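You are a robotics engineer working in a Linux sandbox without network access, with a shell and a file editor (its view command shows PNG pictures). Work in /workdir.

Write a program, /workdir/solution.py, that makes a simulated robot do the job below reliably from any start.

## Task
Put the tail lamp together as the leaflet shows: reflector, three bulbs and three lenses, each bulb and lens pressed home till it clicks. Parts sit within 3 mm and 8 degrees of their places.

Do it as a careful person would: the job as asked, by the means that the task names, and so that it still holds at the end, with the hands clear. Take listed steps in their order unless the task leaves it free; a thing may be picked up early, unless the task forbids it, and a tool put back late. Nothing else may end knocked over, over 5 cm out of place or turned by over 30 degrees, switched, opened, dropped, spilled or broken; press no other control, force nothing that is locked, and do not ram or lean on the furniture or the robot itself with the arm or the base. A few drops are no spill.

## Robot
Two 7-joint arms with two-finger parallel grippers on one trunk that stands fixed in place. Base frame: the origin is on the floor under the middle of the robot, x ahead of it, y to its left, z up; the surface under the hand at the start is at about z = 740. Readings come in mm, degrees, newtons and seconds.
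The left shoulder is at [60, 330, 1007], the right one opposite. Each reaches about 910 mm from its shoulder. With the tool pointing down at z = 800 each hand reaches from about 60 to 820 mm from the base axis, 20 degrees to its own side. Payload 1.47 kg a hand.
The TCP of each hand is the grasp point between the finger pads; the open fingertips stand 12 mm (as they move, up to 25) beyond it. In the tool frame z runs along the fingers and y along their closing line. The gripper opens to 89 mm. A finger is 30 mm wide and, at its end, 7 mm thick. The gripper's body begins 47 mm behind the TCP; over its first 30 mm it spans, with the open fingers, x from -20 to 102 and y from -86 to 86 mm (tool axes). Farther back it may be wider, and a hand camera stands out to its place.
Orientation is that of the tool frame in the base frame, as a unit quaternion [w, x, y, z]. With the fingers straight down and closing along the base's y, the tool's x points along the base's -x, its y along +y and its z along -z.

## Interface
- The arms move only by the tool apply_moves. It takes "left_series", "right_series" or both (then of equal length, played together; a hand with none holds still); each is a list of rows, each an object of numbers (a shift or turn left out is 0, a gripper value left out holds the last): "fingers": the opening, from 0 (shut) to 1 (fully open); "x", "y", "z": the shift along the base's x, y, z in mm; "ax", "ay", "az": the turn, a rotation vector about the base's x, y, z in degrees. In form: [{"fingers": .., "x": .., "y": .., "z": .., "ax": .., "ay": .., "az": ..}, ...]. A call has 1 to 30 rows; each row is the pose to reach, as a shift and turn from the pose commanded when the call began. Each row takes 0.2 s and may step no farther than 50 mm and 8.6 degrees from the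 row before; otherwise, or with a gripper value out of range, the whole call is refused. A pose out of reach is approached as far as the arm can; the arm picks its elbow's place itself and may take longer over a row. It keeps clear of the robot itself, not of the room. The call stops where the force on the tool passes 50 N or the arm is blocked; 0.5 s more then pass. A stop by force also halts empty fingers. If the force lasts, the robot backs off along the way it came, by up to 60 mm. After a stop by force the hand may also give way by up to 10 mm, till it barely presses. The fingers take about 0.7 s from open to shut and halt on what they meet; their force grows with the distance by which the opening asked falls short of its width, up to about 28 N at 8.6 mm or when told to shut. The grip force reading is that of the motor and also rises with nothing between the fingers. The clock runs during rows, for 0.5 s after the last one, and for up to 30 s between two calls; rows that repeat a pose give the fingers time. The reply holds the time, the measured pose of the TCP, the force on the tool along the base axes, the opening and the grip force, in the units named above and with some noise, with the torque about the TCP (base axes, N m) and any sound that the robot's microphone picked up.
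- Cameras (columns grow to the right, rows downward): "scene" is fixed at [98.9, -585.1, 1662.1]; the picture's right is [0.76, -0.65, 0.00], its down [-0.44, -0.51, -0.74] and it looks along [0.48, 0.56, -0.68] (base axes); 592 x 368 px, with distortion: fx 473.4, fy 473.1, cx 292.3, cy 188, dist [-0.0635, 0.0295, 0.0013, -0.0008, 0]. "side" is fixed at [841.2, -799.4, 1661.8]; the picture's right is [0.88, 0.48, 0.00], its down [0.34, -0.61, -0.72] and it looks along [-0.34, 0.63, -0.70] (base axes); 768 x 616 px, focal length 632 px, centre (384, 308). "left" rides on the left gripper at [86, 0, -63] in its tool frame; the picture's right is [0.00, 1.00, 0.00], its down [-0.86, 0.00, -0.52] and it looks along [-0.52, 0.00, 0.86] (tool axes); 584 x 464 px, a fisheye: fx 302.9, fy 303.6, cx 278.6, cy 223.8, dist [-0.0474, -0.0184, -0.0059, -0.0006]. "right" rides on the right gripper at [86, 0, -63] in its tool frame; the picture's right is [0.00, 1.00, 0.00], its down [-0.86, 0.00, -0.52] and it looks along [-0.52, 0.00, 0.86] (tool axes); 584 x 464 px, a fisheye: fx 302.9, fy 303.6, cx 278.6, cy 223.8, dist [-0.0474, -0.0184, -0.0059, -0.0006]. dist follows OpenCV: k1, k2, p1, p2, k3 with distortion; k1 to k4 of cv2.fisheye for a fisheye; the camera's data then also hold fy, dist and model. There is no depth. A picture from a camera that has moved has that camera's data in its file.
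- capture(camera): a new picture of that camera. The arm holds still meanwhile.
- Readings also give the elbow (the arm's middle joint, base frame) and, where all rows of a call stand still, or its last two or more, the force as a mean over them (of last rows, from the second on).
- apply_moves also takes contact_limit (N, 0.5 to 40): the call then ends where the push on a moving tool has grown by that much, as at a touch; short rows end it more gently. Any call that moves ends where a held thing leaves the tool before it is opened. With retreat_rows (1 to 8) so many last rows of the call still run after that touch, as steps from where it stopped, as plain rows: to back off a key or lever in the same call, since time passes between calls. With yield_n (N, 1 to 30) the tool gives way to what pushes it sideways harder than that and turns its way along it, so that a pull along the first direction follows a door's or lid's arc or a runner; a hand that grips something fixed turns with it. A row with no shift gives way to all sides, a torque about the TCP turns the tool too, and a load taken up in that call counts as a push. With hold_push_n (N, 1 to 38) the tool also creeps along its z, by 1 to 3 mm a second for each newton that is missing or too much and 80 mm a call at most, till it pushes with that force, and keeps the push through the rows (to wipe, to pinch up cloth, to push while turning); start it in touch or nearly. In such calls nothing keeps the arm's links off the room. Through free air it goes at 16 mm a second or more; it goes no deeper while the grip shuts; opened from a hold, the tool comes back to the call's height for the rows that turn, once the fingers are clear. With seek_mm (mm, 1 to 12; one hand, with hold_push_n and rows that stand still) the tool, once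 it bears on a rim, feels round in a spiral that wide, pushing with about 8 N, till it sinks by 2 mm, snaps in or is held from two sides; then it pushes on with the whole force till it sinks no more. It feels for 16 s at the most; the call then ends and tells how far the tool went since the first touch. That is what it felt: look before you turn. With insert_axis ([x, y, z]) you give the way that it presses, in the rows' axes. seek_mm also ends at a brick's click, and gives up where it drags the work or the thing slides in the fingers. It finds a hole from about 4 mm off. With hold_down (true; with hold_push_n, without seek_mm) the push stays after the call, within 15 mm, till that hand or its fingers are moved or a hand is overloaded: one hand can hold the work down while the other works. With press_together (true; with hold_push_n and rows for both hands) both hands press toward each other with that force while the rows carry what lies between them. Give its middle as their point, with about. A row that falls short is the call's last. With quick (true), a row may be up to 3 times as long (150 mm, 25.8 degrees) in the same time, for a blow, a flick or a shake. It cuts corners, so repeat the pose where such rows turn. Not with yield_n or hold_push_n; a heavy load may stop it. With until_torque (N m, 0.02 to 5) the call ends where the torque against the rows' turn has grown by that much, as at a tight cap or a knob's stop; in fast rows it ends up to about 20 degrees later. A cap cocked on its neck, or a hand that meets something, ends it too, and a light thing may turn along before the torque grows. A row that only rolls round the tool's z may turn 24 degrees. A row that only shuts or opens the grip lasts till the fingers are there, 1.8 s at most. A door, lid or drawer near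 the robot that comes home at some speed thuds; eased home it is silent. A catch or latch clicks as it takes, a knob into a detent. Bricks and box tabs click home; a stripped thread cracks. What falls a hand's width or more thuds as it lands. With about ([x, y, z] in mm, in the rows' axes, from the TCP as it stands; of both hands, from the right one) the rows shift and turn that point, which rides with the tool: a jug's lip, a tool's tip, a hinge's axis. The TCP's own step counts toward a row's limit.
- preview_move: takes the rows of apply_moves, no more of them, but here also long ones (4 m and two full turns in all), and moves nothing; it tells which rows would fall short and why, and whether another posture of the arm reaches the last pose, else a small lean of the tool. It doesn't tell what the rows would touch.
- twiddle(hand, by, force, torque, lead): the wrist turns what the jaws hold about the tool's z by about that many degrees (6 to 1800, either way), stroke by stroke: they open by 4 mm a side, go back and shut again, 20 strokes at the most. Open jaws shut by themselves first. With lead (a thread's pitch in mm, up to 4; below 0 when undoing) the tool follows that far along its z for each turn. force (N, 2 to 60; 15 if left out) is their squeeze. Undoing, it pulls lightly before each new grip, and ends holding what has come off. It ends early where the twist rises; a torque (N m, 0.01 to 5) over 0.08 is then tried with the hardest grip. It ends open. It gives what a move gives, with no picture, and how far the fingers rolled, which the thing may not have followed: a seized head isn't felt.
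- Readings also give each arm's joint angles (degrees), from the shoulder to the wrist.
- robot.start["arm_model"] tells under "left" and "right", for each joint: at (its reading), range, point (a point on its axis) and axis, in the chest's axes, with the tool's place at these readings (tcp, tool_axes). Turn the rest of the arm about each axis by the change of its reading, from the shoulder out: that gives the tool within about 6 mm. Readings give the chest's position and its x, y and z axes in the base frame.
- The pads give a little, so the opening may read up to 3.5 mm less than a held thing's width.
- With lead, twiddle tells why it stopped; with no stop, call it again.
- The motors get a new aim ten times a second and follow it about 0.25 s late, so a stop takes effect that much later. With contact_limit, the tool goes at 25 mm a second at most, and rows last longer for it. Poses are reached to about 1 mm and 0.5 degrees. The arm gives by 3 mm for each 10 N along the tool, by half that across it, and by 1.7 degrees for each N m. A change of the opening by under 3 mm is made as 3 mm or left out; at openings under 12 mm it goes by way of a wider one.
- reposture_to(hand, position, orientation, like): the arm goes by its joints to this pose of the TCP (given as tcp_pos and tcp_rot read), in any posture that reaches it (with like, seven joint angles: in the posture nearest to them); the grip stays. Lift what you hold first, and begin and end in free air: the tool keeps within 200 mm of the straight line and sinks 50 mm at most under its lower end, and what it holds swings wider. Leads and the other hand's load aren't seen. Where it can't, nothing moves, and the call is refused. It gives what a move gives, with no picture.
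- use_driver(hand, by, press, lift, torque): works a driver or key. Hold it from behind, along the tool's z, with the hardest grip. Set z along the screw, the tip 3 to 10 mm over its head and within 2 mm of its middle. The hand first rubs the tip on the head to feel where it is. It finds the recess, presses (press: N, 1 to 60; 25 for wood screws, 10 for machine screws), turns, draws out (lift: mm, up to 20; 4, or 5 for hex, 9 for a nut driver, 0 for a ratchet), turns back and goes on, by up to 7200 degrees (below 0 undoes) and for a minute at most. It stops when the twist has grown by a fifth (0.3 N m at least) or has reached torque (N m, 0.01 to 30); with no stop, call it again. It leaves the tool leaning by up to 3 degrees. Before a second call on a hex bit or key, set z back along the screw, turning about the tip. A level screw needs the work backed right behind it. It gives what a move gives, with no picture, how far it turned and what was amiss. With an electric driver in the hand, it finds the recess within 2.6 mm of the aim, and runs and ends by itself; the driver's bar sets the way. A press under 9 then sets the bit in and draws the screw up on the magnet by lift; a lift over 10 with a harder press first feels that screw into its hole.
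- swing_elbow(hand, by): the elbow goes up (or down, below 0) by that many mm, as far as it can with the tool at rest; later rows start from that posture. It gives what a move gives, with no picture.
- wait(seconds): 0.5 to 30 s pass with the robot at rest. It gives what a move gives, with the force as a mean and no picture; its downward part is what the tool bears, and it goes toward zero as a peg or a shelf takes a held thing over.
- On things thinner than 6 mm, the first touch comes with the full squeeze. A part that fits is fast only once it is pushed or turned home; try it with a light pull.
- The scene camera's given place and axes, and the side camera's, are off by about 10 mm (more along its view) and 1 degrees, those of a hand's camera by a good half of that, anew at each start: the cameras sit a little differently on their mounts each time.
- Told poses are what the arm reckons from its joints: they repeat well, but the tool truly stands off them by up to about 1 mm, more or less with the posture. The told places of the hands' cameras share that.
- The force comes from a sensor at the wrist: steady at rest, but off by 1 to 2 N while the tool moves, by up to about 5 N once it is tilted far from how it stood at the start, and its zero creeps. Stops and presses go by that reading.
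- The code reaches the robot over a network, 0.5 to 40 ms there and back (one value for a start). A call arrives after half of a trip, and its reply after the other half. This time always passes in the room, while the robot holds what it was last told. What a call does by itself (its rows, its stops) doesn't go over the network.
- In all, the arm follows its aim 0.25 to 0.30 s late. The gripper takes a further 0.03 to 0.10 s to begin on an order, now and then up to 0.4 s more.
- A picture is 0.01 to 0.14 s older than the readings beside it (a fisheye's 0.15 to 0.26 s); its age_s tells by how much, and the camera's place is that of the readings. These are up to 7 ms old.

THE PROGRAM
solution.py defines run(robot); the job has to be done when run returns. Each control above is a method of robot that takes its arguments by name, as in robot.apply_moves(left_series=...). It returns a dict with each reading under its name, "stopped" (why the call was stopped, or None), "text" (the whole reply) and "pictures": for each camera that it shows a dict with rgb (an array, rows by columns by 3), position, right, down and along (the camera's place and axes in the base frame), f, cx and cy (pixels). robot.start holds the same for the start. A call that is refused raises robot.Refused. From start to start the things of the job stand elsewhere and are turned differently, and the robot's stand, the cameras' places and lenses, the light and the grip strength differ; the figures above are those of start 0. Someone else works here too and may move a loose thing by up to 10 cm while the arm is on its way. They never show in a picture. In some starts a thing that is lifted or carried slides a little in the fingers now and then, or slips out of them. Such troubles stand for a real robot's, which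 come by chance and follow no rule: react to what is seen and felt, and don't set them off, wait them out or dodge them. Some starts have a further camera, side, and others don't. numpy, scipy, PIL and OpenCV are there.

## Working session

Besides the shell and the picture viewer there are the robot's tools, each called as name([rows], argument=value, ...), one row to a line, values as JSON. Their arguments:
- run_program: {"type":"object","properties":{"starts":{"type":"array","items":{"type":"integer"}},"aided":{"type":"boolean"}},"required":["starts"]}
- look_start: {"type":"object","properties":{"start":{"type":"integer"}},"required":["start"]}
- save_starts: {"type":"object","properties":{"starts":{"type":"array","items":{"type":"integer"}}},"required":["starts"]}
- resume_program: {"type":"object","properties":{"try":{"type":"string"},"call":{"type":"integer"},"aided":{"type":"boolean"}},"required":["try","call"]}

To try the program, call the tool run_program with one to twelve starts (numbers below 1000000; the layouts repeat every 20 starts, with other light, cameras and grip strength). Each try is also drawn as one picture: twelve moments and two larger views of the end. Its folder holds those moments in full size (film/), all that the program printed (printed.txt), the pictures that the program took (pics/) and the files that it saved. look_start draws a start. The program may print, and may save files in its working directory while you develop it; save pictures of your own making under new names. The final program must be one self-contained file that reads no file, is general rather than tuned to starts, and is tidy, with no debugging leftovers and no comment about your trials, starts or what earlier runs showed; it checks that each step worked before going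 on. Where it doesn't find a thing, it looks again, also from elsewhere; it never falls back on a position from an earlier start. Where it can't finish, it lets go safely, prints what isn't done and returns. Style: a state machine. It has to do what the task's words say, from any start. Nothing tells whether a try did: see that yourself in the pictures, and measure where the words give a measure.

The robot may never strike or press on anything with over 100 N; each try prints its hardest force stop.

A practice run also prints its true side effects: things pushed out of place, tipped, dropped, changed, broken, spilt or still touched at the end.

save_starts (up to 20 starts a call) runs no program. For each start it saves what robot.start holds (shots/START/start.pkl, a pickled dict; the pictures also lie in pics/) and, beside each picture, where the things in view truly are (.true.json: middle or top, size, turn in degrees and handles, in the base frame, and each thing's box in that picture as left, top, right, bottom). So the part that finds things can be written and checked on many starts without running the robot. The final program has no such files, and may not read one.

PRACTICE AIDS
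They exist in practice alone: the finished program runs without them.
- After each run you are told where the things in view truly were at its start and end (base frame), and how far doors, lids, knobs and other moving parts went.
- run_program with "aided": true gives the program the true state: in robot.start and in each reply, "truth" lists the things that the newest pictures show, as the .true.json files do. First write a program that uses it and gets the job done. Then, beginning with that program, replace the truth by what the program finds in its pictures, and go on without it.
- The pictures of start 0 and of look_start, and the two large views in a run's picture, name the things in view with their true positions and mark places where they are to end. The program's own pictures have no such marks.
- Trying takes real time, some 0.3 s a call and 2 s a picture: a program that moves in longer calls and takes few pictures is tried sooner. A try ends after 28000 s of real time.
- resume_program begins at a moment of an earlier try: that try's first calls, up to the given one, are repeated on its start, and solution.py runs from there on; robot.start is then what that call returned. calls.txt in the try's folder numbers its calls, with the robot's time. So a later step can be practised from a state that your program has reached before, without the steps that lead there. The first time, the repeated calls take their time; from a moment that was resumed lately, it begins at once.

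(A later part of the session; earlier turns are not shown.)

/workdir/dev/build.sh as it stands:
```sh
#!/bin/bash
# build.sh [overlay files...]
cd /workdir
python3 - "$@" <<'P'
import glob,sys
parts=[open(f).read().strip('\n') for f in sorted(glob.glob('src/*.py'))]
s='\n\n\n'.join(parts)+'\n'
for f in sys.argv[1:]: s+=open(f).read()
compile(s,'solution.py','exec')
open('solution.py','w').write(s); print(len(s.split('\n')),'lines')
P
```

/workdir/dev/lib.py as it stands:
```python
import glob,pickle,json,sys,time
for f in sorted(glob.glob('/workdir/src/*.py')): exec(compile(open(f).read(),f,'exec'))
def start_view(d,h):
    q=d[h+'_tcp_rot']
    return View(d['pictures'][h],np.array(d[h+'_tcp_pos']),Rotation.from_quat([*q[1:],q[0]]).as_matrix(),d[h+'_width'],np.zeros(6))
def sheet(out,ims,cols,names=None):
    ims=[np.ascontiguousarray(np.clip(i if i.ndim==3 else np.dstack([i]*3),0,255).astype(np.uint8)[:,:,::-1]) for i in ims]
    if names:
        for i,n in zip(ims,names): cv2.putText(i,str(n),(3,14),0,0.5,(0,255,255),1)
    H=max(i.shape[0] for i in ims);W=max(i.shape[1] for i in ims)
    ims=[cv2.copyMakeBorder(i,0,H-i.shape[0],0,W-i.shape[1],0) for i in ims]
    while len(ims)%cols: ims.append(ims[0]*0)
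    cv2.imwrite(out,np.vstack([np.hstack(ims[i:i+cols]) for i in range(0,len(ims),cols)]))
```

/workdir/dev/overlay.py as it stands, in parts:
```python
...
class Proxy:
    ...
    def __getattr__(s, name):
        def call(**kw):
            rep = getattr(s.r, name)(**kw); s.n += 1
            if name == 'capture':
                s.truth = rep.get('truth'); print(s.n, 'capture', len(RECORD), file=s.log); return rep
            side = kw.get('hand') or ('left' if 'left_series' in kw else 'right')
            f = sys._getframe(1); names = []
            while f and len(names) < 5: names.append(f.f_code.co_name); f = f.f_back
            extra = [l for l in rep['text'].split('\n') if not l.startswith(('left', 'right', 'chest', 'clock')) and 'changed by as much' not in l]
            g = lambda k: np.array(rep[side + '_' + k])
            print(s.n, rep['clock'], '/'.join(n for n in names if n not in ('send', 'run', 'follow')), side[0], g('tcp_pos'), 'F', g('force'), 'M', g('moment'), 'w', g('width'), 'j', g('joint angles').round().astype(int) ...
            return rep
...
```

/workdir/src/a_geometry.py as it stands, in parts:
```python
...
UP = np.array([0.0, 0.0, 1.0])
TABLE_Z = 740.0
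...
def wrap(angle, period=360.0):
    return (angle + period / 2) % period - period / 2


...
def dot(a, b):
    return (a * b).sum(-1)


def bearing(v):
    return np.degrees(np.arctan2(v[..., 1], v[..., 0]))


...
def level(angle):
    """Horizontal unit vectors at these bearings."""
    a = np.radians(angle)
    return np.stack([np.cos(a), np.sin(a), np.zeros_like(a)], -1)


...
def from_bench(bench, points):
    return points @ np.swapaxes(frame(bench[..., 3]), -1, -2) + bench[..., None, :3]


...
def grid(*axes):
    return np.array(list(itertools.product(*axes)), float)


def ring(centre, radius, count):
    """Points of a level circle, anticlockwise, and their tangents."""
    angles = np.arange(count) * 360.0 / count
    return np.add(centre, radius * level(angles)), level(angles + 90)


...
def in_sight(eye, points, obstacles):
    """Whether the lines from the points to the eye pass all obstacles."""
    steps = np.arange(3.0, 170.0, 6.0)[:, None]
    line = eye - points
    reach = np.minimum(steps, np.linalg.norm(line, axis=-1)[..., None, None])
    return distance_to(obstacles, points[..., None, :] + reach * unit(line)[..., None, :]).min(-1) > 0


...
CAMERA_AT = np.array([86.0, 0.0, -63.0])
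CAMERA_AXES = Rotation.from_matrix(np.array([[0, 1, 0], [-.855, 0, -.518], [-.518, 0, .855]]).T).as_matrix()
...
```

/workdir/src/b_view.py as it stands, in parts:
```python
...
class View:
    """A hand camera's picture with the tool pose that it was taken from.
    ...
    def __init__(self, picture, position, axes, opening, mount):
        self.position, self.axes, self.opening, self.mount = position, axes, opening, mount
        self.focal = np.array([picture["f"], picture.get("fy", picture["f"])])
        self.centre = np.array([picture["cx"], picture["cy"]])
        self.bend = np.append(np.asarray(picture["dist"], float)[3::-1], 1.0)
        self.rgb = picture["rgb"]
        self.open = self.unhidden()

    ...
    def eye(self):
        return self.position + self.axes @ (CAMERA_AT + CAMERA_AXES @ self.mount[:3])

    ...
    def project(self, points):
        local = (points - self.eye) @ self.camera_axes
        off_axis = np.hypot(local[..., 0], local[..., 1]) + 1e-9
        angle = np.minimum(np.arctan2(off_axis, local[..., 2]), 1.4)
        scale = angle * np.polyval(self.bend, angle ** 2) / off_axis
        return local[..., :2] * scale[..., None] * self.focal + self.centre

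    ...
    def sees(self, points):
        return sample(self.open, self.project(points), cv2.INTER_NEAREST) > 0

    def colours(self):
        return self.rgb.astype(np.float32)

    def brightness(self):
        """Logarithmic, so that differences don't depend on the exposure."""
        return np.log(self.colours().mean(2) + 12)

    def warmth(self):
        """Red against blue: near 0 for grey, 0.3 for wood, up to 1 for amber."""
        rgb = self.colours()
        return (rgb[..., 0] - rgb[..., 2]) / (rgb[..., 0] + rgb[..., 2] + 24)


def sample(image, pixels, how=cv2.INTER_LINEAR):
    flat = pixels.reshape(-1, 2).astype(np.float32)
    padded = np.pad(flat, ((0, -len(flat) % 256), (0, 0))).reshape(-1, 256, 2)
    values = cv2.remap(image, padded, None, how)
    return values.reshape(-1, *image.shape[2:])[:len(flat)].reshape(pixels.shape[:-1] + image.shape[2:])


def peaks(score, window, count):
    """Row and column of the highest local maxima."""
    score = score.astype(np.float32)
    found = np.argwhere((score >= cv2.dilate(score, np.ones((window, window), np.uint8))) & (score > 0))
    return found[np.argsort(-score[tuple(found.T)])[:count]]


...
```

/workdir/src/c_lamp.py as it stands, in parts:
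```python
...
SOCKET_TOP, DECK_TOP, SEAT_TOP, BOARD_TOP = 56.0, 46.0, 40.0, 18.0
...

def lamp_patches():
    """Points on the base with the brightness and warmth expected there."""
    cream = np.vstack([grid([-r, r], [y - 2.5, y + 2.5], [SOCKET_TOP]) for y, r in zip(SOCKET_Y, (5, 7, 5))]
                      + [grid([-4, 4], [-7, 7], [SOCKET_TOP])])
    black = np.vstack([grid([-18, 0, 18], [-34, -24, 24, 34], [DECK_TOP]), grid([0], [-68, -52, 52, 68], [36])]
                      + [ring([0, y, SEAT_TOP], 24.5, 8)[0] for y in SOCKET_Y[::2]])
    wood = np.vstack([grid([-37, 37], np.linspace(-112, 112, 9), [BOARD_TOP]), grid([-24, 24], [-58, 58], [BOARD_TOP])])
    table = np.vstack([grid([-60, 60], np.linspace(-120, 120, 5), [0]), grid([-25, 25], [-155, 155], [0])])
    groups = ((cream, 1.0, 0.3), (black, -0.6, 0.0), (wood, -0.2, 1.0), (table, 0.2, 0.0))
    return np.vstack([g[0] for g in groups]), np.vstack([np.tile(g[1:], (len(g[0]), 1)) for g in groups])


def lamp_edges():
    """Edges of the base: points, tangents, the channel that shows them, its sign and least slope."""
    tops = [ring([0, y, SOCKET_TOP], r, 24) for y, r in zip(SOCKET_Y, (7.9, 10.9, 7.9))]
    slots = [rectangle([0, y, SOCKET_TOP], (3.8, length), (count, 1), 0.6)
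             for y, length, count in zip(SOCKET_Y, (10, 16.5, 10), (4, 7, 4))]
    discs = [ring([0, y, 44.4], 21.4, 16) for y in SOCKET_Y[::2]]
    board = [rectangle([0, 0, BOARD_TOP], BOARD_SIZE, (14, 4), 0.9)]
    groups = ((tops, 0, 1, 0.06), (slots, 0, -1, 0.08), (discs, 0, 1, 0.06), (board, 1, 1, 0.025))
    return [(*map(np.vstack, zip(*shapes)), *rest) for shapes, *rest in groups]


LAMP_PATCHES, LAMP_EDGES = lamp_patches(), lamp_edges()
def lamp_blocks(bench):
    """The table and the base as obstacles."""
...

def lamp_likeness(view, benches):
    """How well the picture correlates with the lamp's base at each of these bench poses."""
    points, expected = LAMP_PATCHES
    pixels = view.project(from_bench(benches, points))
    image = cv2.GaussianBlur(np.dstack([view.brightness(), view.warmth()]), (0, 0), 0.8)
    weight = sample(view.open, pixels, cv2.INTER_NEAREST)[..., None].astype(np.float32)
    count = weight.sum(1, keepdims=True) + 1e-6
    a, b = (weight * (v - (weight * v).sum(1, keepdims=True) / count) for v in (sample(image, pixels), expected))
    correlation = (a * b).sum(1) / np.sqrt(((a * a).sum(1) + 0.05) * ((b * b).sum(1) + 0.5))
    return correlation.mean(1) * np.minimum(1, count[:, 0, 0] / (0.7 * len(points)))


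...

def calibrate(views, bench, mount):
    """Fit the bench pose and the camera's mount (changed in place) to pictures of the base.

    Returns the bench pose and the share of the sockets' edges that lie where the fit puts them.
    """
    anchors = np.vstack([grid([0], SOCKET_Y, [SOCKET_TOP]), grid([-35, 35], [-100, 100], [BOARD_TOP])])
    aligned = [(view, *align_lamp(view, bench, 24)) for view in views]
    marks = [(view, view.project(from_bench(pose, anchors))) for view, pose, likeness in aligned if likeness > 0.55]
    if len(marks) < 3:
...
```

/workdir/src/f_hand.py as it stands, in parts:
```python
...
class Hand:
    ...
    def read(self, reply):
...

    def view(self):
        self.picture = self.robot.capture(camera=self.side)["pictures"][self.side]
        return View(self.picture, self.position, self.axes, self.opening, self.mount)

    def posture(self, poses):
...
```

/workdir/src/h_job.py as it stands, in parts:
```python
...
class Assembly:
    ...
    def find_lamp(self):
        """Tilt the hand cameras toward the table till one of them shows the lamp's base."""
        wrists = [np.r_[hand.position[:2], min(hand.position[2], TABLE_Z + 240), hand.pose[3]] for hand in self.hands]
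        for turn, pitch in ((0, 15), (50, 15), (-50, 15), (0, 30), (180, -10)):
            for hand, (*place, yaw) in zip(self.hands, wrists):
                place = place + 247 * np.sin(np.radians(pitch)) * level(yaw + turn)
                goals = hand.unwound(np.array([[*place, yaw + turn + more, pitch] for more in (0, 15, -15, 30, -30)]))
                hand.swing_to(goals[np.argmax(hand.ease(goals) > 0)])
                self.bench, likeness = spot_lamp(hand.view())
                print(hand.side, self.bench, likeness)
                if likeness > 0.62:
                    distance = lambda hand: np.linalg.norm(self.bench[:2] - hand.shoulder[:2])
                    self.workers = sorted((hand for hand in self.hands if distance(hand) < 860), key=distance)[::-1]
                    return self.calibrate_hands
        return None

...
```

run_program(starts=[0,1,2,5,6,7,8,9,10,13], aided=true)

```text
start 0: the program ran to its end; ended at 54 s after 40 calls; force stops 0; side effects: none; picture: runs/010_start0/film.png
truly, at the start (base frame, mm): reflector bowl middle [594.0, 38.0, 748.0], turned -175.0 degrees; stop lamp bulb middle [656.0, -214.0, 758.0], turned 91.0 degrees; tail lamp lens middle [686.0, 278.0, 765.0], turned 72.0 degrees; indicator bulb middle [548.0, 71.0, 755.0], turned 94.0 degrees; indicator bulb middle [701.0, -158.0, 755.0], turned 4.0 degrees; indicator lens middle [771.0, -104.0, 765.0], turned 17.0 degrees; indicator lens middle [780.0, -236.0, 765.0], turned 130.0 degrees; bulb holder middle [585.0, -120.0, 748.0], turned -90.0 degrees
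truly, at the end (base frame, mm): reflector bowl middle [594.0, 38.0, 748.0], turned -175.0 degrees; stop lamp bulb middle [656.0, -214.0, 758.0], turned 91.0 degrees; tail lamp lens middle [686.0, 278.0, 765.0], turned 72.0 degrees; indicator bulb middle [548.0, 71.0, 755.0], turned 94.0 degrees; indicator bulb middle [701.0, -158.0, 755.0], turned 4.0 degrees; indicator lens middle [771.0, -104.0, 765.0], turned 17.0 degrees; indicator lens middle [780.0, -236.0, 765.0], turned 130.0 degrees; bulb holder middle [585.0, -120.0, 748.0], turned -90.0 degrees; bright drive sprocket middle [720.0, -515.0, 757.0], turned -90.0 degrees; sprocket board middle [720.0, -515.0, 747.0], turned -90.0 degrees; lamp leaflet middle [976.0, 22.0, 873.0], turned -103.0 degrees
left [685.98  55.27 740.    -1.6 ] 0.6725886765226202
right [690.29  49.62 741.22  -0.02] [-0.31 -1.3  -4.57 -0.1   0.45  0.14] 0.8055987558320373
left [688.81  49.47 741.07  -0.08] [-5.1  -1.63 -3.98 -0.34  0.15 -0.61] 0.7724458204334366
calls 40 views 19 real 69

start 1: the program ran to its end; ended at 43 s after 20 calls; force stops 0; side effects: none; picture: runs/010_start1/film.png
truly, at the start (base frame, mm): reflector bowl middle [587.0, 57.0, 748.0], turned -99.0 degrees; stop lamp bulb middle [675.0, -155.0, 758.0], turned 92.0 degrees; tail lamp lens middle [611.0, 248.0, 765.0], turned 153.0 degrees; indicator bulb middle [769.0, 42.0, 755.0], turned -30.0 degrees; indicator bulb middle [745.0, -148.0, 755.0], turned 140.0 degrees; indicator lens middle [686.0, -218.0, 765.0], turned -108.0 degrees; indicator lens middle [567.0, 141.0, 765.0], turned -65.0 degrees; bright drive sprocket middle [720.0, -515.0, 757.0], turned -90.0 degrees; distance tube middle [660.0, -855.0, 762.0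], turned -90.0 degrees; sprocket board middle [720.0, -515.0, 747.0], turned -90.0 degrees
truly, at the end (base frame, mm): reflector bowl middle [587.0, 57.0, 748.0], turned -99.0 degrees; stop lamp bulb middle [675.0, -155.0, 758.0], turned 92.0 degrees; tail lamp lens middle [611.0, 248.0, 765.0], turned 153.0 degrees; indicator bulb middle [769.0, 42.0, 755.0], turned -30.0 degrees; indicator bulb middle [745.0, -148.0, 755.0], turned 140.0 degrees; indicator lens middle [686.0, -218.0, 765.0], turned -108.0 degrees; indicator lens middle [567.0, 141.0, 765.0], turned -65.0 degrees; bright drive sprocket middle [720.0, -515.0, 757.0], turned -90.0 degrees; sprocket board middle [720.0, -515.0, 747.0], turned -90.0 degrees; distance tube middle [660.0, -855.0, 762.0], turned -90.0 degrees; flange nut middle [865.0, -551.0, 746.0], turned -90.0 degrees; bulb holder middle [585.0, -120.0, 748.0], turned -90.0 degrees; flange nut middle [865.0, -493.0, 746.0], turned -90.0 degrees
left [696.8   42.52 740.     0.08] 0.5770610132153686
right [ 643.17 -208.92  740.    -52.12] 0.3968804366619551
left [694.38 151.63 740.    -5.64] 0.44761867802493005
right [ 716.01 -775.28  740.     -6.16] 0.465907666150398
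left [691.52  38.02 740.     0.2 ] 0.5870498833796121
right [ 749.34 -654.23  740.    -29.78] 0.4062294056701681
left [694.84  44.02 740.    -0.9 ] 0.6162863322925927
right [ 750.44 -663.57  740.    -31.6 ] 0.3841749880057268
left [ 462.17 -193.98  740.      9.9 ] 0.3141611804791981
right [ 684.43 -551.08  740.      3.5 ] 0.35670081408124177
calls 20 views 10 real 51

start 2: the program ran to its end; ended at 53 s after 40 calls; force stops 0; side effects: none; picture: runs/010_start2/film.png
truly, at the start (base frame, mm): reflector bowl middle [711.0, 257.0, 748.0], turned 87.0 degrees; stop lamp bulb middle [773.0, -60.0, 758.0], turned 178.0 degrees; tail lamp lens middle [636.0, 359.0, 765.0], turned -69.0 degrees; indicator bulb middle [640.0, -138.0, 755.0], turned -159.0 degrees; indicator bulb middle [538.0, -145.0, 755.0], turned -156.0 degrees; indicator lens middle [752.0, -177.0, 765.0], turned -48.0 degrees; indicator lens middle [568.0, 133.0, 765.0], turned -126.0 degrees; bright drive sprocket middle [720.0, -515.0, 757.0], turned -90.0 degrees; sprocket board middle [720.0, -515.0, 747.0], turned -90.0 degrees
truly, at the end (base frame, mm): reflector bowl middle [711.0, 257.0, 748.0], turned 87.0 degrees; stop lamp bulb middle [773.0, -60.0, 758.0], turned 178.0 degrees; tail lamp lens middle [636.0, 359.0, 765.0], turned -69.0 degrees; indicator bulb middle [640.0, -138.0, 755.0], turned -159.0 degrees; indicator bulb middle [538.0, -145.0, 755.0], turned -156.0 degrees; indicator lens middle [752.0, -177.0, 765.0], turned -48.0 degrees; indicator lens middle [568.0, 133.0, 765.0], turned -126.0 degrees; bulb holder middle [585.0, -120.0, 748.0], turned -90.0 degrees; bright drive sprocket middle [720.0, -515.0, 757.0], turned -90.0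 degrees; sprocket board middle [720.0, -515.0, 747.0], turned -90.0 degrees; lamp leaflet middle [945.0, -25.0, 873.0], turned -103.0 degrees
left [690.47  44.64 740.    -0.62] 0.62372602177376
right [690.14  48.82 741.32   0.04] [ 4.74 -4.2   1.2   0.17 -0.08 -0.09] 0.56656346749226
left [689.13  48.95 740.16   0.04] [ 4.58 -4.05  7.09 -0.89 -0.97 -0.22] 0.6404320987654321
calls 40 views 19 real 76

start 5: the program ran to its end; ended at 42 s after 20 calls; force stops 0; side effects: none; picture: runs/010_start5/film.png
truly, at the start (base frame, mm): reflector bowl middle [693.0, 270.0, 748.0], turned 151.0 degrees; stop lamp bulb middle [600.0, 8.0, 758.0], turned -51.0 degrees; tail lamp lens middle [606.0, 280.0, 765.0], turned 88.0 degrees; indicator bulb middle [797.0, -89.0, 755.0], turned -155.0 degrees; indicator bulb middle [740.0, -216.0, 755.0], turned 178.0 degrees; indicator lens middle [608.0, 64.0, 765.0], turned -86.0 degrees; indicator lens middle [679.0, -194.0, 765.0], turned -163.0 degrees; distance tube middle [660.0, -855.0, 762.0], turned -90.0 degrees; bright drive sprocket middle [720.0, -515.0, 757.0], turned -90.0 degrees; sprocket board middle [720.0, -515.0, 747.0], turned -90.0 degrees; bulb holder middle [585.0, -120.0, 748.0], turned -90.0 degrees
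truly, at the end (base frame, mm): reflector bowl middle [693.0, 270.0, 748.0], turned 151.0 degrees; stop lamp bulb middle [600.0, 8.0, 758.0], turned -51.0 degrees; tail lamp lens middle [606.0, 280.0, 765.0], turned 88.0 degrees; indicator bulb middle [797.0, -89.0, 755.0], turned -155.0 degrees; indicator bulb middle [740.0, -216.0, 755.0], turned 178.0 degrees; indicator lens middle [608.0, 64.0, 765.0], turned -86.0 degrees; indicator lens middle [679.0, -194.0, 765.0], turned -163.0 degrees; distance tube middle [660.0, -855.0, 762.0], turned -90.0 degrees; bright drive sprocket middle [720.0, -515.0, 757.0], turned -90.0 degrees; sprocket board middle [720.0, -515.0, 747.0], turned -90.0 degrees; bulb holder middle [585.0, -120.0, 748.0], turned -90.0 degrees; flange nut middle [865.0, -551.0, 746.0], turned -90.0 degrees
left [708.47  43.53 740.     1.12] 0.4984595520843252
right [ 756.68 -661.71  740.    -31.48] 0.38258069918027304
left [698.58  57.08 740.     1.1 ] 0.5551695679961023
right [ 719.9  -769.8   740.     -2.02] 0.44566581497337576
left [697.78  40.37 740.     0.08] 0.4901732503318226
right [ 748.69 -657.79  740.    -30.22] 0.43612065655431365
left [710.54  43.28 740.     0.98] 0.5062278195332148
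right [ 758.07 -663.02  740.    -30.16] 0.37024740733530004
left [ 464.72 -229.77  740.      9.28] 0.36143533549519347
right [ 683.81 -498.04  740.      2.6 ] 0.35227112479506545
calls 20 views 10 real 50

start 6: the program ran to its end; ended at 54 s after 40 calls; force stops 0; side effects: none; picture: runs/010_start6/film.png
truly, at the start (base frame, mm): reflector bowl middle [592.0, 116.0, 748.0], turned -53.0 degrees; stop lamp bulb middle [660.0, -197.0, 758.0], turned 62.0 degrees; tail lamp lens middle [707.0, 308.0, 765.0], turned 59.0 degrees; indicator bulb middle [548.0, -16.0, 755.0], turned -109.0 degrees; indicator bulb middle [659.0, -153.0, 755.0], turned 20.0 degrees; indicator lens middle [730.0, -168.0, 765.0], turned 10.0 degrees; indicator lens middle [767.0, -45.0, 765.0], turned -28.0 degrees; bulb holder middle [585.0, -120.0, 748.0], turned -90.0 degrees
truly, at the end (base frame, mm): reflector bowl middle [592.0, 116.0, 748.0], turned -53.0 degrees; stop lamp bulb middle [660.0, -197.0, 758.0], turned 62.0 degrees; tail lamp lens middle [707.0, 308.0, 765.0], turned 59.0 degrees; indicator bulb middle [548.0, -16.0, 755.0], turned -109.0 degrees; indicator bulb middle [659.0, -153.0, 755.0], turned 20.0 degrees; indicator lens middle [730.0, -168.0, 765.0], turned 10.0 degrees; indicator lens middle [767.0, -45.0, 765.0], turned -28.0 degrees; lamp leaflet middle [940.0, 132.0, 873.0], turned -82.0 degrees; bulb holder middle [585.0, -120.0, 748.0], turned -90.0 degrees; bright drive sprocket middle [720.0, -515.0, 757.0], turned -90.0 degrees; sprocket board middle [720.0, -515.0, 747.0], turned -90.0 degrees
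left [683.47  50.88 740.    -1.2 ] 0.6242240068390723
right [689.65  50.39 737.84   0.44] [-3.95  2.55 -6.13  0.45  0.55 -0.7 ] 0.8049921996879875
left [689.21  50.51 742.66  -0.33] [  3.98   3.18 -12.56  -0.14  -0.48  -0.26] 0.7131537242472267
calls 40 views 19 real 81

start 7: the program ran to its end; ended at 42 s after 20 calls; force stops 0; side effects: none; picture: runs/010_start7/film.png
truly, at the start (base frame, mm): reflector bowl middle [710.0, 292.0, 748.0], turned 18.0 degrees; stop lamp bulb middle [600.0, -285.0, 758.0], turned 5.0 degrees; tail lamp lens middle [607.0, 276.0, 765.0], turned -134.0 degrees; indicator bulb middle [586.0, -54.0, 755.0], turned -150.0 degrees; indicator bulb middle [633.0, -70.0, 755.0], turned -138.0 degrees; indicator lens middle [841.0, -273.0, 765.0], turned 44.0 degrees; indicator lens middle [607.0, 13.0, 765.0], turned 61.0 degrees; bulb holder middle [585.0, -170.0, 748.0], turned -90.0 degrees
truly, at the end (base frame, mm): reflector bowl middle [710.0, 292.0, 748.0], turned 18.0 degrees; stop lamp bulb middle [600.0, -285.0, 758.0], turned 5.0 degrees; tail lamp lens middle [607.0, 276.0, 765.0], turned -134.0 degrees; indicator bulb middle [586.0, -54.0, 755.0], turned -150.0 degrees; indicator bulb middle [633.0, -70.0, 755.0], turned -138.0 degrees; indicator lens middle [841.0, -273.0, 765.0], turned 44.0 degrees; indicator lens middle [607.0, 13.0, 765.0], turned 61.0 degrees; bulb holder middle [585.0, -170.0, 748.0], turned -90.0 degrees
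left [695.66  16.39 740.     0.78] 0.5013960897403901
right [692.27  -0.28 740.     1.8 ] 0.5848415999550136
left [638.19 207.32 740.   -21.92] 0.3918339449910512
right [686.84  -1.99 740.     0.9 ] 0.6054228856059117
left [697.21  -0.14 740.    -0.5 ] 0.4661002485642763
right [694.14   1.21 740.     3.7 ] 0.5967716306226141
left [695.54   9.63 740.     0.28] 0.46203089323145274
right [689.72   0.95 740.     4.32] 0.596091775894757
left [679.57  97.8  740.     0.82] 0.5158971680066969
right [ 594.52 -270.7   740.    -26.6 ] 0.402384334169915
calls 20 views 10 real 48

start 8: the program ran to its end; ended at 56 s after 40 calls; force stops 0; side effects: none; picture: runs/010_start8/film.png
truly, at the start (base frame, mm): reflector bowl middle [771.0, 274.0, 748.0], turned 161.0 degrees; stop lamp bulb middle [594.0, 65.0, 758.0], turned 132.0 degrees; tail lamp lens middle [664.0, 276.0, 765.0], turned 135.0 degrees; indicator bulb middle [764.0, -91.0, 755.0], turned -124.0 degrees; indicator bulb middle [750.0, -239.0, 755.0], turned 3.0 degrees; indicator lens middle [602.0, -263.0, 765.0], turned -15.0 degrees; indicator lens middle [721.0, -176.0, 765.0], turned 8.0 degrees; bulb holder middle [585.0, -120.0, 748.0], turned -90.0 degrees
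truly, at the end (base frame, mm): reflector bowl middle [771.0, 274.0, 748.0], turned 161.0 degrees; stop lamp bulb middle [594.0, 65.0, 758.0], turned 132.0 degrees; tail lamp lens middle [664.0, 276.0, 765.0], turned 135.0 degrees; indicator bulb middle [764.0, -91.0, 755.0], turned -124.0 degrees; indicator bulb middle [750.0, -239.0, 755.0], turned 3.0 degrees; indicator lens middle [602.0, -263.0, 765.0], turned -15.0 degrees; indicator lens middle [721.0, -176.0, 765.0], turned 8.0 degrees; bulb holder middle [585.0, -120.0, 748.0], turned -90.0 degrees; bright drive sprocket middle [720.0, -515.0, 757.0], turned -90.0 degrees; lamp leaflet middle [974.0, 87.0, 873.0], turned -89.0 degrees; sprocket board middle [720.0, -515.0, 747.0], turned -90.0 degrees
left [695.87  48.77 740.    -1.6 ] 0.6859824049639031
right [689.58  49.1  742.01  -0.51] [  7.45  -2.64 -10.54  -0.22  -0.05   0.74] 0.7299382716049383
left [689.89  49.88 739.04  -0.65] [-1.59 -4.16  5.96 -0.18 -0.11  0.28] 0.6589506172839507
calls 40 views 19 real 86

start 9: the program ran to its end; ended at 59 s after 42 calls; force stops 0; side effects: none; picture: runs/010_start9/film.png
truly, at the start (base frame, mm): reflector bowl middle [752.0, 344.0, 748.0], turned 158.0 degrees; stop lamp bulb middle [581.0, 325.0, 758.0], turned 171.0 degrees; tail lamp lens middle [609.0, 423.0, 765.0], turned 31.0 degrees; indicator bulb middle [567.0, 91.0, 755.0], turned 33.0 degrees; indicator bulb middle [653.0, -117.0, 755.0], turned -144.0 degrees; indicator lens middle [774.0, 226.0, 765.0], turned 149.0 degrees; indicator lens middle [584.0, 195.0, 765.0], turned -84.0 degrees; bulb holder middle [585.0, -70.0, 748.0], turned -90.0 degrees
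truly, at the end (base frame, mm): reflector bowl middle [752.0, 344.0, 748.0], turned 158.0 degrees; stop lamp bulb middle [581.0, 325.0, 758.0], turned 171.0 degrees; tail lamp lens middle [609.0, 423.0, 765.0], turned 31.0 degrees; indicator bulb middle [567.0, 91.0, 755.0], turned 33.0 degrees; indicator bulb middle [653.0, -117.0, 755.0], turned -144.0 degrees; indicator lens middle [774.0, 226.0, 765.0], turned 149.0 degrees; indicator lens middle [584.0, 195.0, 765.0], turned -84.0 degrees; lamp leaflet middle [962.0, 177.0, 873.0], turned -101.0 degrees; bright drive sprocket middle [720.0, -465.0, 757.0], turned -90.0 degrees; bulb holder middle [585.0, -70.0, 748.0], turned -90.0 degrees; sprocket board middle [720.0, -465.0, 747.0], turned -90.0 degrees
left [694.11  85.22 740.    -0.5 ] 0.6100635353606465
right [692.08 100.28 740.    -0.  ] 0.7209332946030103
right [689.5  100.48 738.31   0.32] [ 1.71  2.51 -4.51 -0.11  0.02 -0.39] 0.7283950617283951
left [689.76 100.19 743.64  -0.47] [ 5.82  1.97  5.72 -0.09 -0.32  0.53] 0.7731481481481481
calls 42 views 20 real 88

start 10: the program ran to its end; ended at 42 s after 20 calls; force stops 0; side effects: none; picture: runs/010_start10/film.png
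truly, at the start (base frame, mm): reflector bowl middle [635.0, 297.0, 748.0], turned -14.0 degrees; stop lamp bulb middle [524.0, -218.0, 758.0], turned -163.0 degrees; tail lamp lens middle [579.0, 123.0, 765.0], turned -161.0 degrees; indicator bulb middle [701.0, 233.0, 755.0], turned 112.0 degrees; indicator bulb middle [746.0, -188.0, 755.0], turned 39.0 degrees; indicator lens middle [778.0, -20.0, 765.0], turned 106.0 degrees; indicator lens middle [686.0, -166.0, 765.0], turned 17.0 degrees; distance tube middle [660.0, -855.0, 762.0], turned -90.0 degrees; bright drive sprocket middle [720.0, -515.0, 757.0], turned -90.0 degrees; sprocket board middle [720.0, -515.0, 747.0], turned -90.0 degrees
truly, at the end (base frame, mm): reflector bowl middle [635.0, 297.0, 748.0], turned -14.0 degrees; stop lamp bulb middle [524.0, -218.0, 758.0], turned -163.0 degrees; tail lamp lens middle [579.0, 123.0, 765.0], turned -161.0 degrees; indicator bulb middle [701.0, 233.0, 755.0], turned 112.0 degrees; indicator bulb middle [746.0, -188.0, 755.0], turned 39.0 degrees; indicator lens middle [778.0, -20.0, 765.0], turned 106.0 degrees; indicator lens middle [686.0, -166.0, 765.0], turned 17.0 degrees; distance tube middle [660.0, -855.0, 762.0], turned -90.0 degrees; bright drive sprocket middle [720.0, -515.0, 757.0], turned -90.0 degrees; sprocket board middle [720.0, -515.0, 747.0], turned -90.0 degrees; bulb holder middle [585.0, -120.0, 748.0], turned -90.0 degrees
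left [693.87  44.93 740.    -1.52] 0.5371527265222443
right [ 760.75 -655.4   740.    -30.2 ] 0.3973645997831696
left [581.54  95.36 740.    83.02] 0.38401299314941284
right [ 753.95 -657.73  740.    -31.12] 0.411675044433351
left [696.89  46.13 740.    -1.4 ] 0.5561727733547945
right [ 758.06 -649.12  740.    -26.52] 0.45493137376695036
left [688.49  48.58 740.    -1.9 ] 0.5987258466991134
right [ 755.92 -654.88  740.    -30.9 ] 0.3882730764657577
left [612.17 115.34 740.   -68.16] 0.32260610178299465
right [ 680.63 -532.9   740.     -2.78] 0.33008370730839415
calls 20 views 10 real 46

start 13: the program ran to its end; ended at 47 s after 27 calls; force stops 0; side effects: none; picture: runs/010_start13/film.png
truly, at the start (base frame, mm): reflector bowl middle [410.0, 648.0, 748.0], turned 112.0 degrees; stop lamp bulb middle [562.0, 527.0, 758.0], turned -38.0 degrees; tail lamp lens middle [374.0, 450.0, 765.0], turned 121.0 degrees; indicator bulb middle [450.0, 358.0, 755.0], turned -89.0 degrees; indicator bulb middle [656.0, 167.0, 755.0], turned -135.0 degrees; indicator lens middle [655.0, 459.0, 765.0], turned -42.0 degrees; indicator lens middle [751.0, 293.0, 765.0], turned 27.0 degrees; bulb holder middle [569.0, 258.0, 748.0], turned -45.0 degrees
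truly, at the end (base frame, mm): reflector bowl middle [410.0, 648.0, 748.0], turned 112.0 degrees; stop lamp bulb middle [562.0, 527.0, 758.0], turned -38.0 degrees; tail lamp lens middle [374.0, 450.0, 765.0], turned 121.0 degrees; indicator bulb middle [450.0, 358.0, 755.0], turned -89.0 degrees; indicator bulb middle [656.0, 167.0, 755.0], turned -135.0 degrees; indicator lens middle [655.0, 459.0, 765.0], turned -42.0 degrees; indicator lens middle [751.0, 293.0, 765.0], turned 27.0 degrees; lamp leaflet middle [734.0, 596.0, 873.0], turned -47.0 degrees
left [528.24 452.46 740.    44.92] 0.7027808319927347
left [523.76 452.97 741.99  46.  ] [-3.04 -0.4  12.43  0.4   0.75 -1.04] 0.6589506172839507
calls 27 views 13 real 68
```

```bash
cd /workdir; ls runs
```

```text
002_start0
003_start0
004_start0
005_start0
006_start0
007_start0
008_start0
008_start3
009_start0
009_start4
010_start0
010_start1
010_start10
010_start13
010_start2
010_start5
010_start6
010_start7
010_start8
010_start9
```

```bash
cd /workdir && cat >> dev/lib.py <<'E'
def load(run):
    r=pickle.load(open(glob.glob(f'/workdir/runs/{run}*/record.pkl')[0] if '*' in run else f'/workdir/runs/{run}/record.pkl','rb')); V=[]
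    for i,d in enumerate(r['views']):
        v=View(dict(d['picture'],rgb=cv2.imdecode(d['png'],1)),d['position'],d['axes'],d['opening'],d['mount'])
        v.side,v.tag,v.truth,v.pose,v.number,v.load,v.picture=d['side'],d['tag'],d['truth'],d['pose'],i,d['load'],d['picture']; V.append(v)
    return V,r['benches']
def true_bench(s):
    s%=20
    if s in(3,13): return np.array([523.2,452.5,740,45])
    return np.array([690,{4:0,7:0,15:0,9:100}.get(s,50),740,0.])
E
cat > dev/t8.py <<'E'
from lib import *
ims=[];N=[]
for s in (1,5,7,10,2,13):
    V,B=load(f'010_start{s}'); ims.append(V[0].rgb); N.append(s)
sheet('pics/v1.png',ims,3,N)
E
python3 dev/t8.py
```

```text
(no output)
```

View /workdir/pics/v1.png

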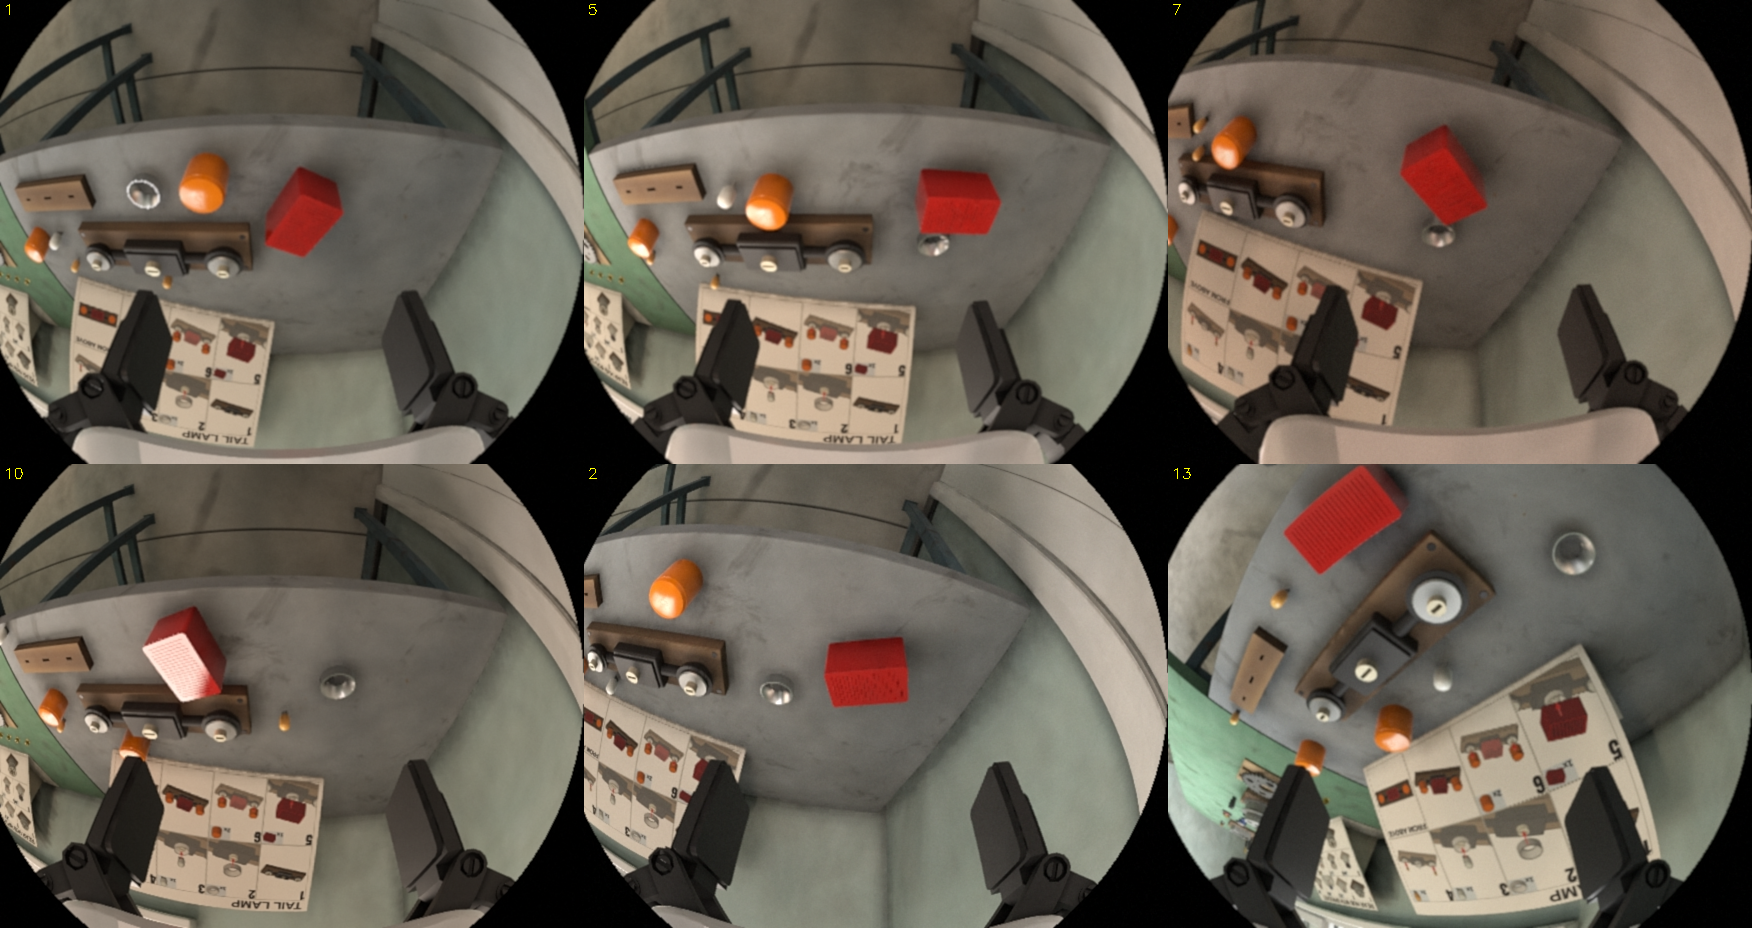

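```bash
cd /workdir && python3 - <<'E'
s=open('src/c_lamp.py').read()
a=s.index('def lamp_patches'); b=s.index('def lamp_edges')
s=s[:a]+'''def lamp_patches():
    """Points on the base with the brightness and warmth expected there."""
    cream = np.vstack([grid([-r, r], [y - 2.5, y + 2.5], [SOCKET_TOP]) for y, r in zip(SOCKET_Y, (4, 6, 4))]
                      + [grid([-4, 4], [-6, 6], [SOCKET_TOP])])
    silver = np.vstack([ring([0, y, 44.4], 15, 8)[0] for y in SOCKET_Y[::2]])
    black = np.vstack([grid([-18, 0, 18], [-34, -24, 24, 34], [DECK_TOP]), grid([0], [-68, -58, -48, 48, 58, 68], [36])]
                      + [ring([0, y, SEAT_TOP], 25.5, 8)[0] for y in SOCKET_Y[::2]])
    wood = np.vstack([grid([-36, 36], np.linspace(-112, 112, 9), [BOARD_TOP]), grid([-24, 24], [-58, 58], [BOARD_TOP]),
                      grid([-20, 20], [-130, 130], [BOARD_TOP])])
    table = np.vstack([grid([-58, 58], np.linspace(-120, 120, 7), [0]), grid([-25, 25], [-152, 152], [0])])
    groups = ((cream, 1.0, 0.3), (silver, 0.7, 0.0), (black, -0.6, 0.0), (wood, -0.2, 1.0), (table, 0.2, 0.0))
    return np.vstack([g[0] for g in groups]), np.vstack([np.tile(g[1:], (len(g[0]), 1)) for g in groups])


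'''+s[b:]
a=s.index('def lamp_likeness'); b=s.index('def calibrate')
s=s[:a]+'''def lamp_likeness(view, benches, exposed=True):
    """How well the picture correlates with the lamp's base at each of these bench poses."""
    points, expected = LAMP_PATCHES
    pixels = view.project(from_bench(benches, points))
    image = cv2.GaussianBlur(np.dstack([view.brightness(), view.warmth()]), (0, 0), 0.8)
    plain = view.open * cv2.erode((image[..., 1] < 0.36).astype(np.uint8), np.ones((3, 3), np.uint8))
    weight = (sample(plain, pixels, cv2.INTER_NEAREST) * exposed)[..., None].astype(np.float32)
    count = weight.sum(1, keepdims=True) + 1e-6
    a, b = (weight * (v - (weight * v).sum(1, keepdims=True) / count) for v in (sample(image, pixels), expected))
    correlation = (a * b).sum(1) / np.sqrt(((a * a).sum(1) + 0.02) * ((b * b).sum(1) + 0.5))
    return correlation.mean(1) * np.minimum(1, count[:, 0, 0] / (0.55 * len(points)))


def align_lamp(view, bench, reach):
    """The best bench pose within reach of the given one, and its likeness."""
    exposed = in_sight(view.eye, from_bench(bench, LAMP_PATCHES[0]) + UP, lamp_blocks(bench))
    for step, count in ((3.0, round(reach / 3)), (1.0, 3), (0.4, 2)):
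        shifts = np.arange(-count, count + 1) * step
        poses = bench + grid(shifts, shifts, [0], np.arange(-2, 3) * step * 0.7)
        likeness = lamp_likeness(view, poses, exposed)
        bench = poses[likeness.argmax()]
    return bench, likeness.max()


def spot_lamp(view):
    """Search a whole picture for the base, starting from bright spots that may be sockets."""
    cell = 3.0
    offsets = np.arange(-540, 540, cell)
    points = grid(offsets, offsets, [0]).reshape(len(offsets), -1, 3) + [*view.eye[:2], TABLE_Z + SOCKET_TOP]
    plan = sample(view.brightness(), view.project(points))
    contrast = cv2.GaussianBlur(plan, (0, 0), 4 / cell) - cv2.GaussianBlur(plan, (0, 0), 16 / cell)
    spots = points[tuple(peaks(contrast * view.sees(points), 7, 70).T)]
    headings = np.arange(0, 180, 3.0)
    poses = np.array([[*(spot - y * level(h + 90))[:2], TABLE_Z, h]
                      for spot in spots for y in SOCKET_Y for h in headings]).reshape(-1, 4)
    if not len(poses):
        return None, 0.0
    best = poses[np.argsort(-lamp_likeness(view, poses))[:8]]
    bench, likeness = max((align_lamp(view, pose, 15) for pose in best), key=lambda found: found[1])
    bench[3] = bearing(bench) + wrap(bench[3] - bearing(bench), 180)
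    return bench, likeness


'''+s[b:]
open('src/c_lamp.py','w').write(s)
s=open('src/b_view.py').read()
a=s.index('    def colours(self):'); b=s.index('    def brightness(self):')
s=s[:a]+'''    def colours(self):
        """The picture, balanced so that its commonest pale tint is grey."""
        if self.balanced is None:
            rgb = self.rgb.astype(np.float32)
            logs = np.log(cv2.blur(rgb, (5, 5))[(self.open > 0) & (rgb.max(2) < 250)][::5] + 4)
            tints = logs - logs.mean(1, keepdims=True)
            cast = np.zeros(3)
            for spread in (0.12, 0.08, 0.05, 0.04, 0.03):
                cast = np.average(tints, 0, np.exp(-dot(tints - cast, tints - cast) / spread ** 2) + 1e-30)
            self.balanced = rgb * np.exp(-cast).astype(np.float32)
        return self.balanced

'''+s[b:]
s=s.replace('''        self.rgb = picture["rgb"]
''','''        self.rgb, self.balanced = picture["rgb"], None
''')
open('src/b_view.py','w').write(s)
E
cat > dev/t8.py <<'E'
from lib import *
for s in (0,1,2,5,6,7,8,9,10,13):
    V,B=load(f'010_start{s}'); out=[]; t=time.time()
    for v in V:
        if 'find_lamp' in v.tag:
            v.mount=np.zeros(6); b,l=spot_lamp(v); ok=np.abs(b-true_bench(s)).max()<25
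            out.append(('+' if ok else '-')+'%.2f'%l)
    c=[align_lamp(v,true_bench(s),6)[1] for v in V if 'listcomp' in v.tag or 'calibrate' in v.tag]
    print(s,' '.join(out),'|',np.round(c,2),round(time.time()-t))
E
python3 dev/t8.py
```

```text
0 +0.85 | [0.88 0.91 0.9  0.91 0.92 0.88 0.36 0.9  0.58 0.88 0.89 0.91 0.91 0.9
 0.93 0.9  0.92 0.53] 2
1 +0.87 -0.45 +0.47 -0.48 +0.88 -0.44 +0.88 -0.43 -0.46 -0.38 | [] 8
2 +0.86 | [0.9  0.92 0.92 0.92 0.93 0.88 0.38 0.91 0.62 0.88 0.9  0.91 0.92 0.91
 0.93 0.91 0.93 0.44] 2
5 +0.84 -0.56 +0.66 -0.48 +0.86 -0.55 +0.85 -0.56 -0.38 -0.36 | [] 8
6 +0.85 | [0.88 0.93 0.92 0.91 0.92 0.89 0.51 0.89 0.35 0.88 0.89 0.92 0.92 0.9
 0.93 0.64 0.93 0.55] 2
7 +0.85 +0.85 -0.51 +0.89 +0.85 +0.75 +0.85 +0.89 +0.53 -0.37 | [] 8
8 +0.84 | [0.9  0.93 0.92 0.92 0.92 0.89 0.56 0.89 0.38 0.88 0.9  0.92 0.91 0.9
 0.93 0.89 0.92 0.47] 2
9 +0.85 +0.89 | [0.85 0.92 0.91 0.9  0.9  0.89 0.75 0.89 0.45 0.87 0.88 0.91 0.9  0.89
 0.91 0.91 0.92 0.45] 3
10 +0.78 -0.50 -0.39 -0.54 +0.81 -0.51 +0.82 -0.57 -0.43 -0.32 | [] 8
13 +0.86 | [0.92 0.9  0.91 0.91 0.89 0.86 0.82 0.31 0.45 0.89 0.91 0.44] 2
```

```bash
cd /workdir && cat > dev/t9.py <<'E'
from lib import *
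for s in (6,9,13):
    V,B=load(f'010_start{s}')
    for side in ('left',):
        W=[v for v in V if v.side==side and 'calibrate' in v.tag]
        print(s,side,B[side].round(2),W[0].mount.round(2))
        for v in W[:6]:
            p=v.picture; C=np.array([p['right'],p['down'],p['along']]).T
            print('  ',v.pose.round(),(p['position']-v.position-v.axes@CAMERA_AT).round(2),((p['position']-v.position)@v.axes-CAMERA_AT).round(2),Rotation.from_matrix((v.axes@CAMERA_AXES).T@C).as_rotvec(degrees=True).round(2),p['age_s'])
E
python3 dev/t9.py
```

```text
6 left [ 6.8921e+02  5.0510e+01  7.4266e+02 -3.3000e-01] [  3.98   3.18 -12.56  -0.14  -0.48  -0.26]
   [648.  51. 969.   0.  20.] [0.08 0.39 0.78] [-0.34  0.39 -0.7 ] [ 0.13 -0.13 -0.01] 0.215
   [630.  52. 910.  60.  -0.] [-0.27 -0.04  0.81] [ 0.17  0.22 -0.81] [ 0.05 -0.03  0.16] 0.188
   [710.  74. 930.  96. -10.] [-0.13 -0.02  1.22] [ 0.23  0.14 -1.2 ] [ 0.16 -0.03  0.07] 0.201
   [666.  55. 916. 168. -30.] [0.19 0.24 0.76] [ 0.49 -0.28 -0.59] [-0.02  0.09  0.06] 0.218
   [686.  19. 929. 216. -10.] [0.3  0.17 0.75] [ 0.47  0.04 -0.68] [-0.03 -0.    0.07] 0.208
   [650.  94. 912. 252.   0.] [0.19 0.85 0.8 ] [ 0.87 -0.08 -0.8 ] [ 0.   -0.02  0.01] 0.207
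9 left [ 6.8976e+02  1.0019e+02  7.4364e+02 -4.7000e-01] [ 5.82  1.97  5.72 -0.09 -0.32  0.53]
   [648. 100. 970.  -0.  20.] [-0.26 -0.2   0.68] [ 0.01 -0.2  -0.73] [ 0.01  0.01 -0.13] 0.227
   [630. 101. 912.  60.   0.] [-0.27 -0.39  0.72] [ 0.47  0.04 -0.72] [ 0.09 -0.11 -0.03] 0.236
   [715. 120. 930.  84. -10.] [-0.39  0.01  0.42] [ 0.1   0.39 -0.41] [ 0.11  0.01 -0.04] 0.249
   [666. 105. 916. 168. -30.] [ 0.2  -0.06  0.96] [ 0.66  0.02 -0.73] [ 0.14  0.05 -0.01] 0.235
   [692.  69. 930. 228. -10.] [-0.21  0.11  0.93] [ 0.1  -0.23 -0.92] [0.05 0.04 0.06] 0.245
   [650. 144. 911. 252.  -0.] [0.06 0.17 0.96] [ 0.18  0.   -0.96] [0.02 0.12 0.  ] 0.237
13 left [523.76 452.97 741.99  46.  ] [-3.04 -0.4  12.43  0.4   0.75 -1.04]
   [469. 452. 913. 300.   0.] [-0.2   0.22  0.59] [ 0.29 -0.06 -0.59] [-0.02  0.02 -0.06] 0.216
   [548. 429. 931. 264. -10.] [-0.17  0.63  0.93] [ 0.76 -0.24 -0.81] [-0.02  0.01  0.04] 0.235
   [489. 444. 926. 192. -20.] [ 0.07 -0.02  1.05] [ 0.42  0.03 -0.96] [ 0.01 -0.    0.02] 0.213
   [538. 483. 932. 120. -10.] [-0.09 -0.11  0.81] [ 0.18  0.14 -0.79] [ 0.1   0.01 -0.08] 0.236
   [480. 418. 913.  96.  -0.] [ 0.22 -0.22  0.96] [ 0.24 -0.2  -0.96] [0.09 0.07 0.05] 0.236
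   [496. 429. 971.  36.  20.] [-0.23  0.07  0.86] [-0.16  0.2  -0.86] [ 0.11 -0.08 -0.05] 0.225
```

```bash
cd /workdir && cat > dev/t9.py <<'E'
from lib import *
import re
np.set_printoptions(suppress=True,precision=2,linewidth=200)
pre=sys.argv[1]
res={}
for run in sorted(glob.glob(f'runs/{pre}_*')):
    s=int(run.split('start')[1]); V,B=load(run[5:])
    for side in ('left','right'):
        W=[v for v in V if v.side==side and 'calibrate' in v.tag][:6]
        if not W: continue
        o=[]
        for mode in (0,1,2):
            m=np.zeros(6)
            for v in W:
                v.mount=m; p=v.picture; C=np.array([p['right'],p['down'],p['along']]).T
                if mode>=1: v.axes=C@CAMERA_AXES.T
                if mode==2: v.position=p['position']-v.axes@CAMERA_AT-[0,0,.85]
            b,sh=calibrate(W,true_bench(s)+[3,3,0,1],m); o+=[b-true_bench(s),round(float(sh),2)]; res.setdefault(mode,[]).append(b-true_bench(s))
        print(s,side[0],*o)
for k in res: print(k,np.mean(res[k],0),np.std(res[k],0))
E
python3 dev/t9.py 010
```

```text
0 l [-1.18 -0.52  1.05 -0.08] 0.77 [-1.06 -0.23 -1.65 -0.59] 0.71 [-1.04 -0.34 -1.66 -0.57] 0.72
0 r [ 0.29 -0.38  1.22 -0.02] 0.81 [ 0.52 -0.43  1.44 -0.03] 0.78 [ 2.16  0.37  0.51 -0.32] 0.75
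13 l [0.56 0.46 2.   1.01] 0.65 [0.67 0.33 1.44 0.97] 0.65 [0.52 0.39 1.55 1.06] 0.65
2 l [-0.87 -1.05  0.16  0.04] 0.64 [-0.81 -1.16 -0.24 -0.  ] 0.67 [-0.92  0.76  0.52 -2.  ] 0.55
2 r [ 0.15 -1.17  1.27  0.04] 0.56 [ 0.07 -1.24  1.64  0.03] 0.57 [ 0.98 -2.67  0.53  0.08] 0.58
6 l [-0.79  0.51  2.65 -0.32] 0.72 [-0.91  0.27  2.38 -0.5 ] 0.72 [-0.91  0.4   2.4  -0.58] 0.69
6 r [-0.35  0.41 -2.21  0.43] 0.8 [-0.59  0.17 -1.87  0.3 ] 0.83 [-0.6  -1.77 -2.45  0.5 ] 0.81
8 l [-0.11 -0.12 -0.99 -0.65] 0.66 [-0.12 -0.05 -1.14 -0.64] 0.68 [ 0.07  0.16 -1.78 -0.69] 0.68
8 r [-0.42 -0.9   2.   -0.51] 0.73 [-0.33 -0.93  1.78 -0.44] 0.72 [-0.52 -1.95  0.58 -0.45] 0.69
9 l [-0.24  0.19  3.64 -0.48] 0.78 [-0.11  0.    3.81 -0.5 ] 0.79 [-0.28 -0.11  3.68 -0.55] 0.83
9 r [-0.5   0.48 -1.7   0.32] 0.73 [-0.21  0.33 -1.83  0.27] 0.71 [ 0.9   1.31 -2.28  0.18] 0.69
0 [-0.31 -0.19  0.83 -0.02] [0.5  0.62 1.75 0.46]
1 [-0.26 -0.27  0.52 -0.11] [0.53 0.57 1.86 0.47]
2 [ 0.03 -0.31  0.14 -0.3 ] [0.96 1.2  1.9  0.75]
```

```bash
cd /workdir && python3 - <<'E'
s=open('src/f_hand.py').read()
s=s.replace('''    def view(self):
''','''    def view(self):
        """A picture, taken once the arm has come to rest."""
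        self.read(self.robot.wait(seconds=0.5))
''')
open('src/f_hand.py','w').write(s)
s=open('src/h_job.py').read()
s=s.replace("likeness > 0.62","likeness > 0.7")
s=s.replace("                print(hand.side, self.bench, likeness)\n","")
open('src/h_job.py','w').write(s)
s=open('dev/overlay.py').read()
s=s.replace("side = kw.get('hand') or ('left' if 'left_series' in kw else 'right')","side = s.side = kw.get('hand') or ('left' if 'left_series' in kw else 'right' if 'right_series' in kw else getattr(s, '__dict__').get('side', 'left'))")
open('dev/overlay.py','w').write(s)
E
dev/build.sh dev/overlay.py
```

```text
739 lines
```

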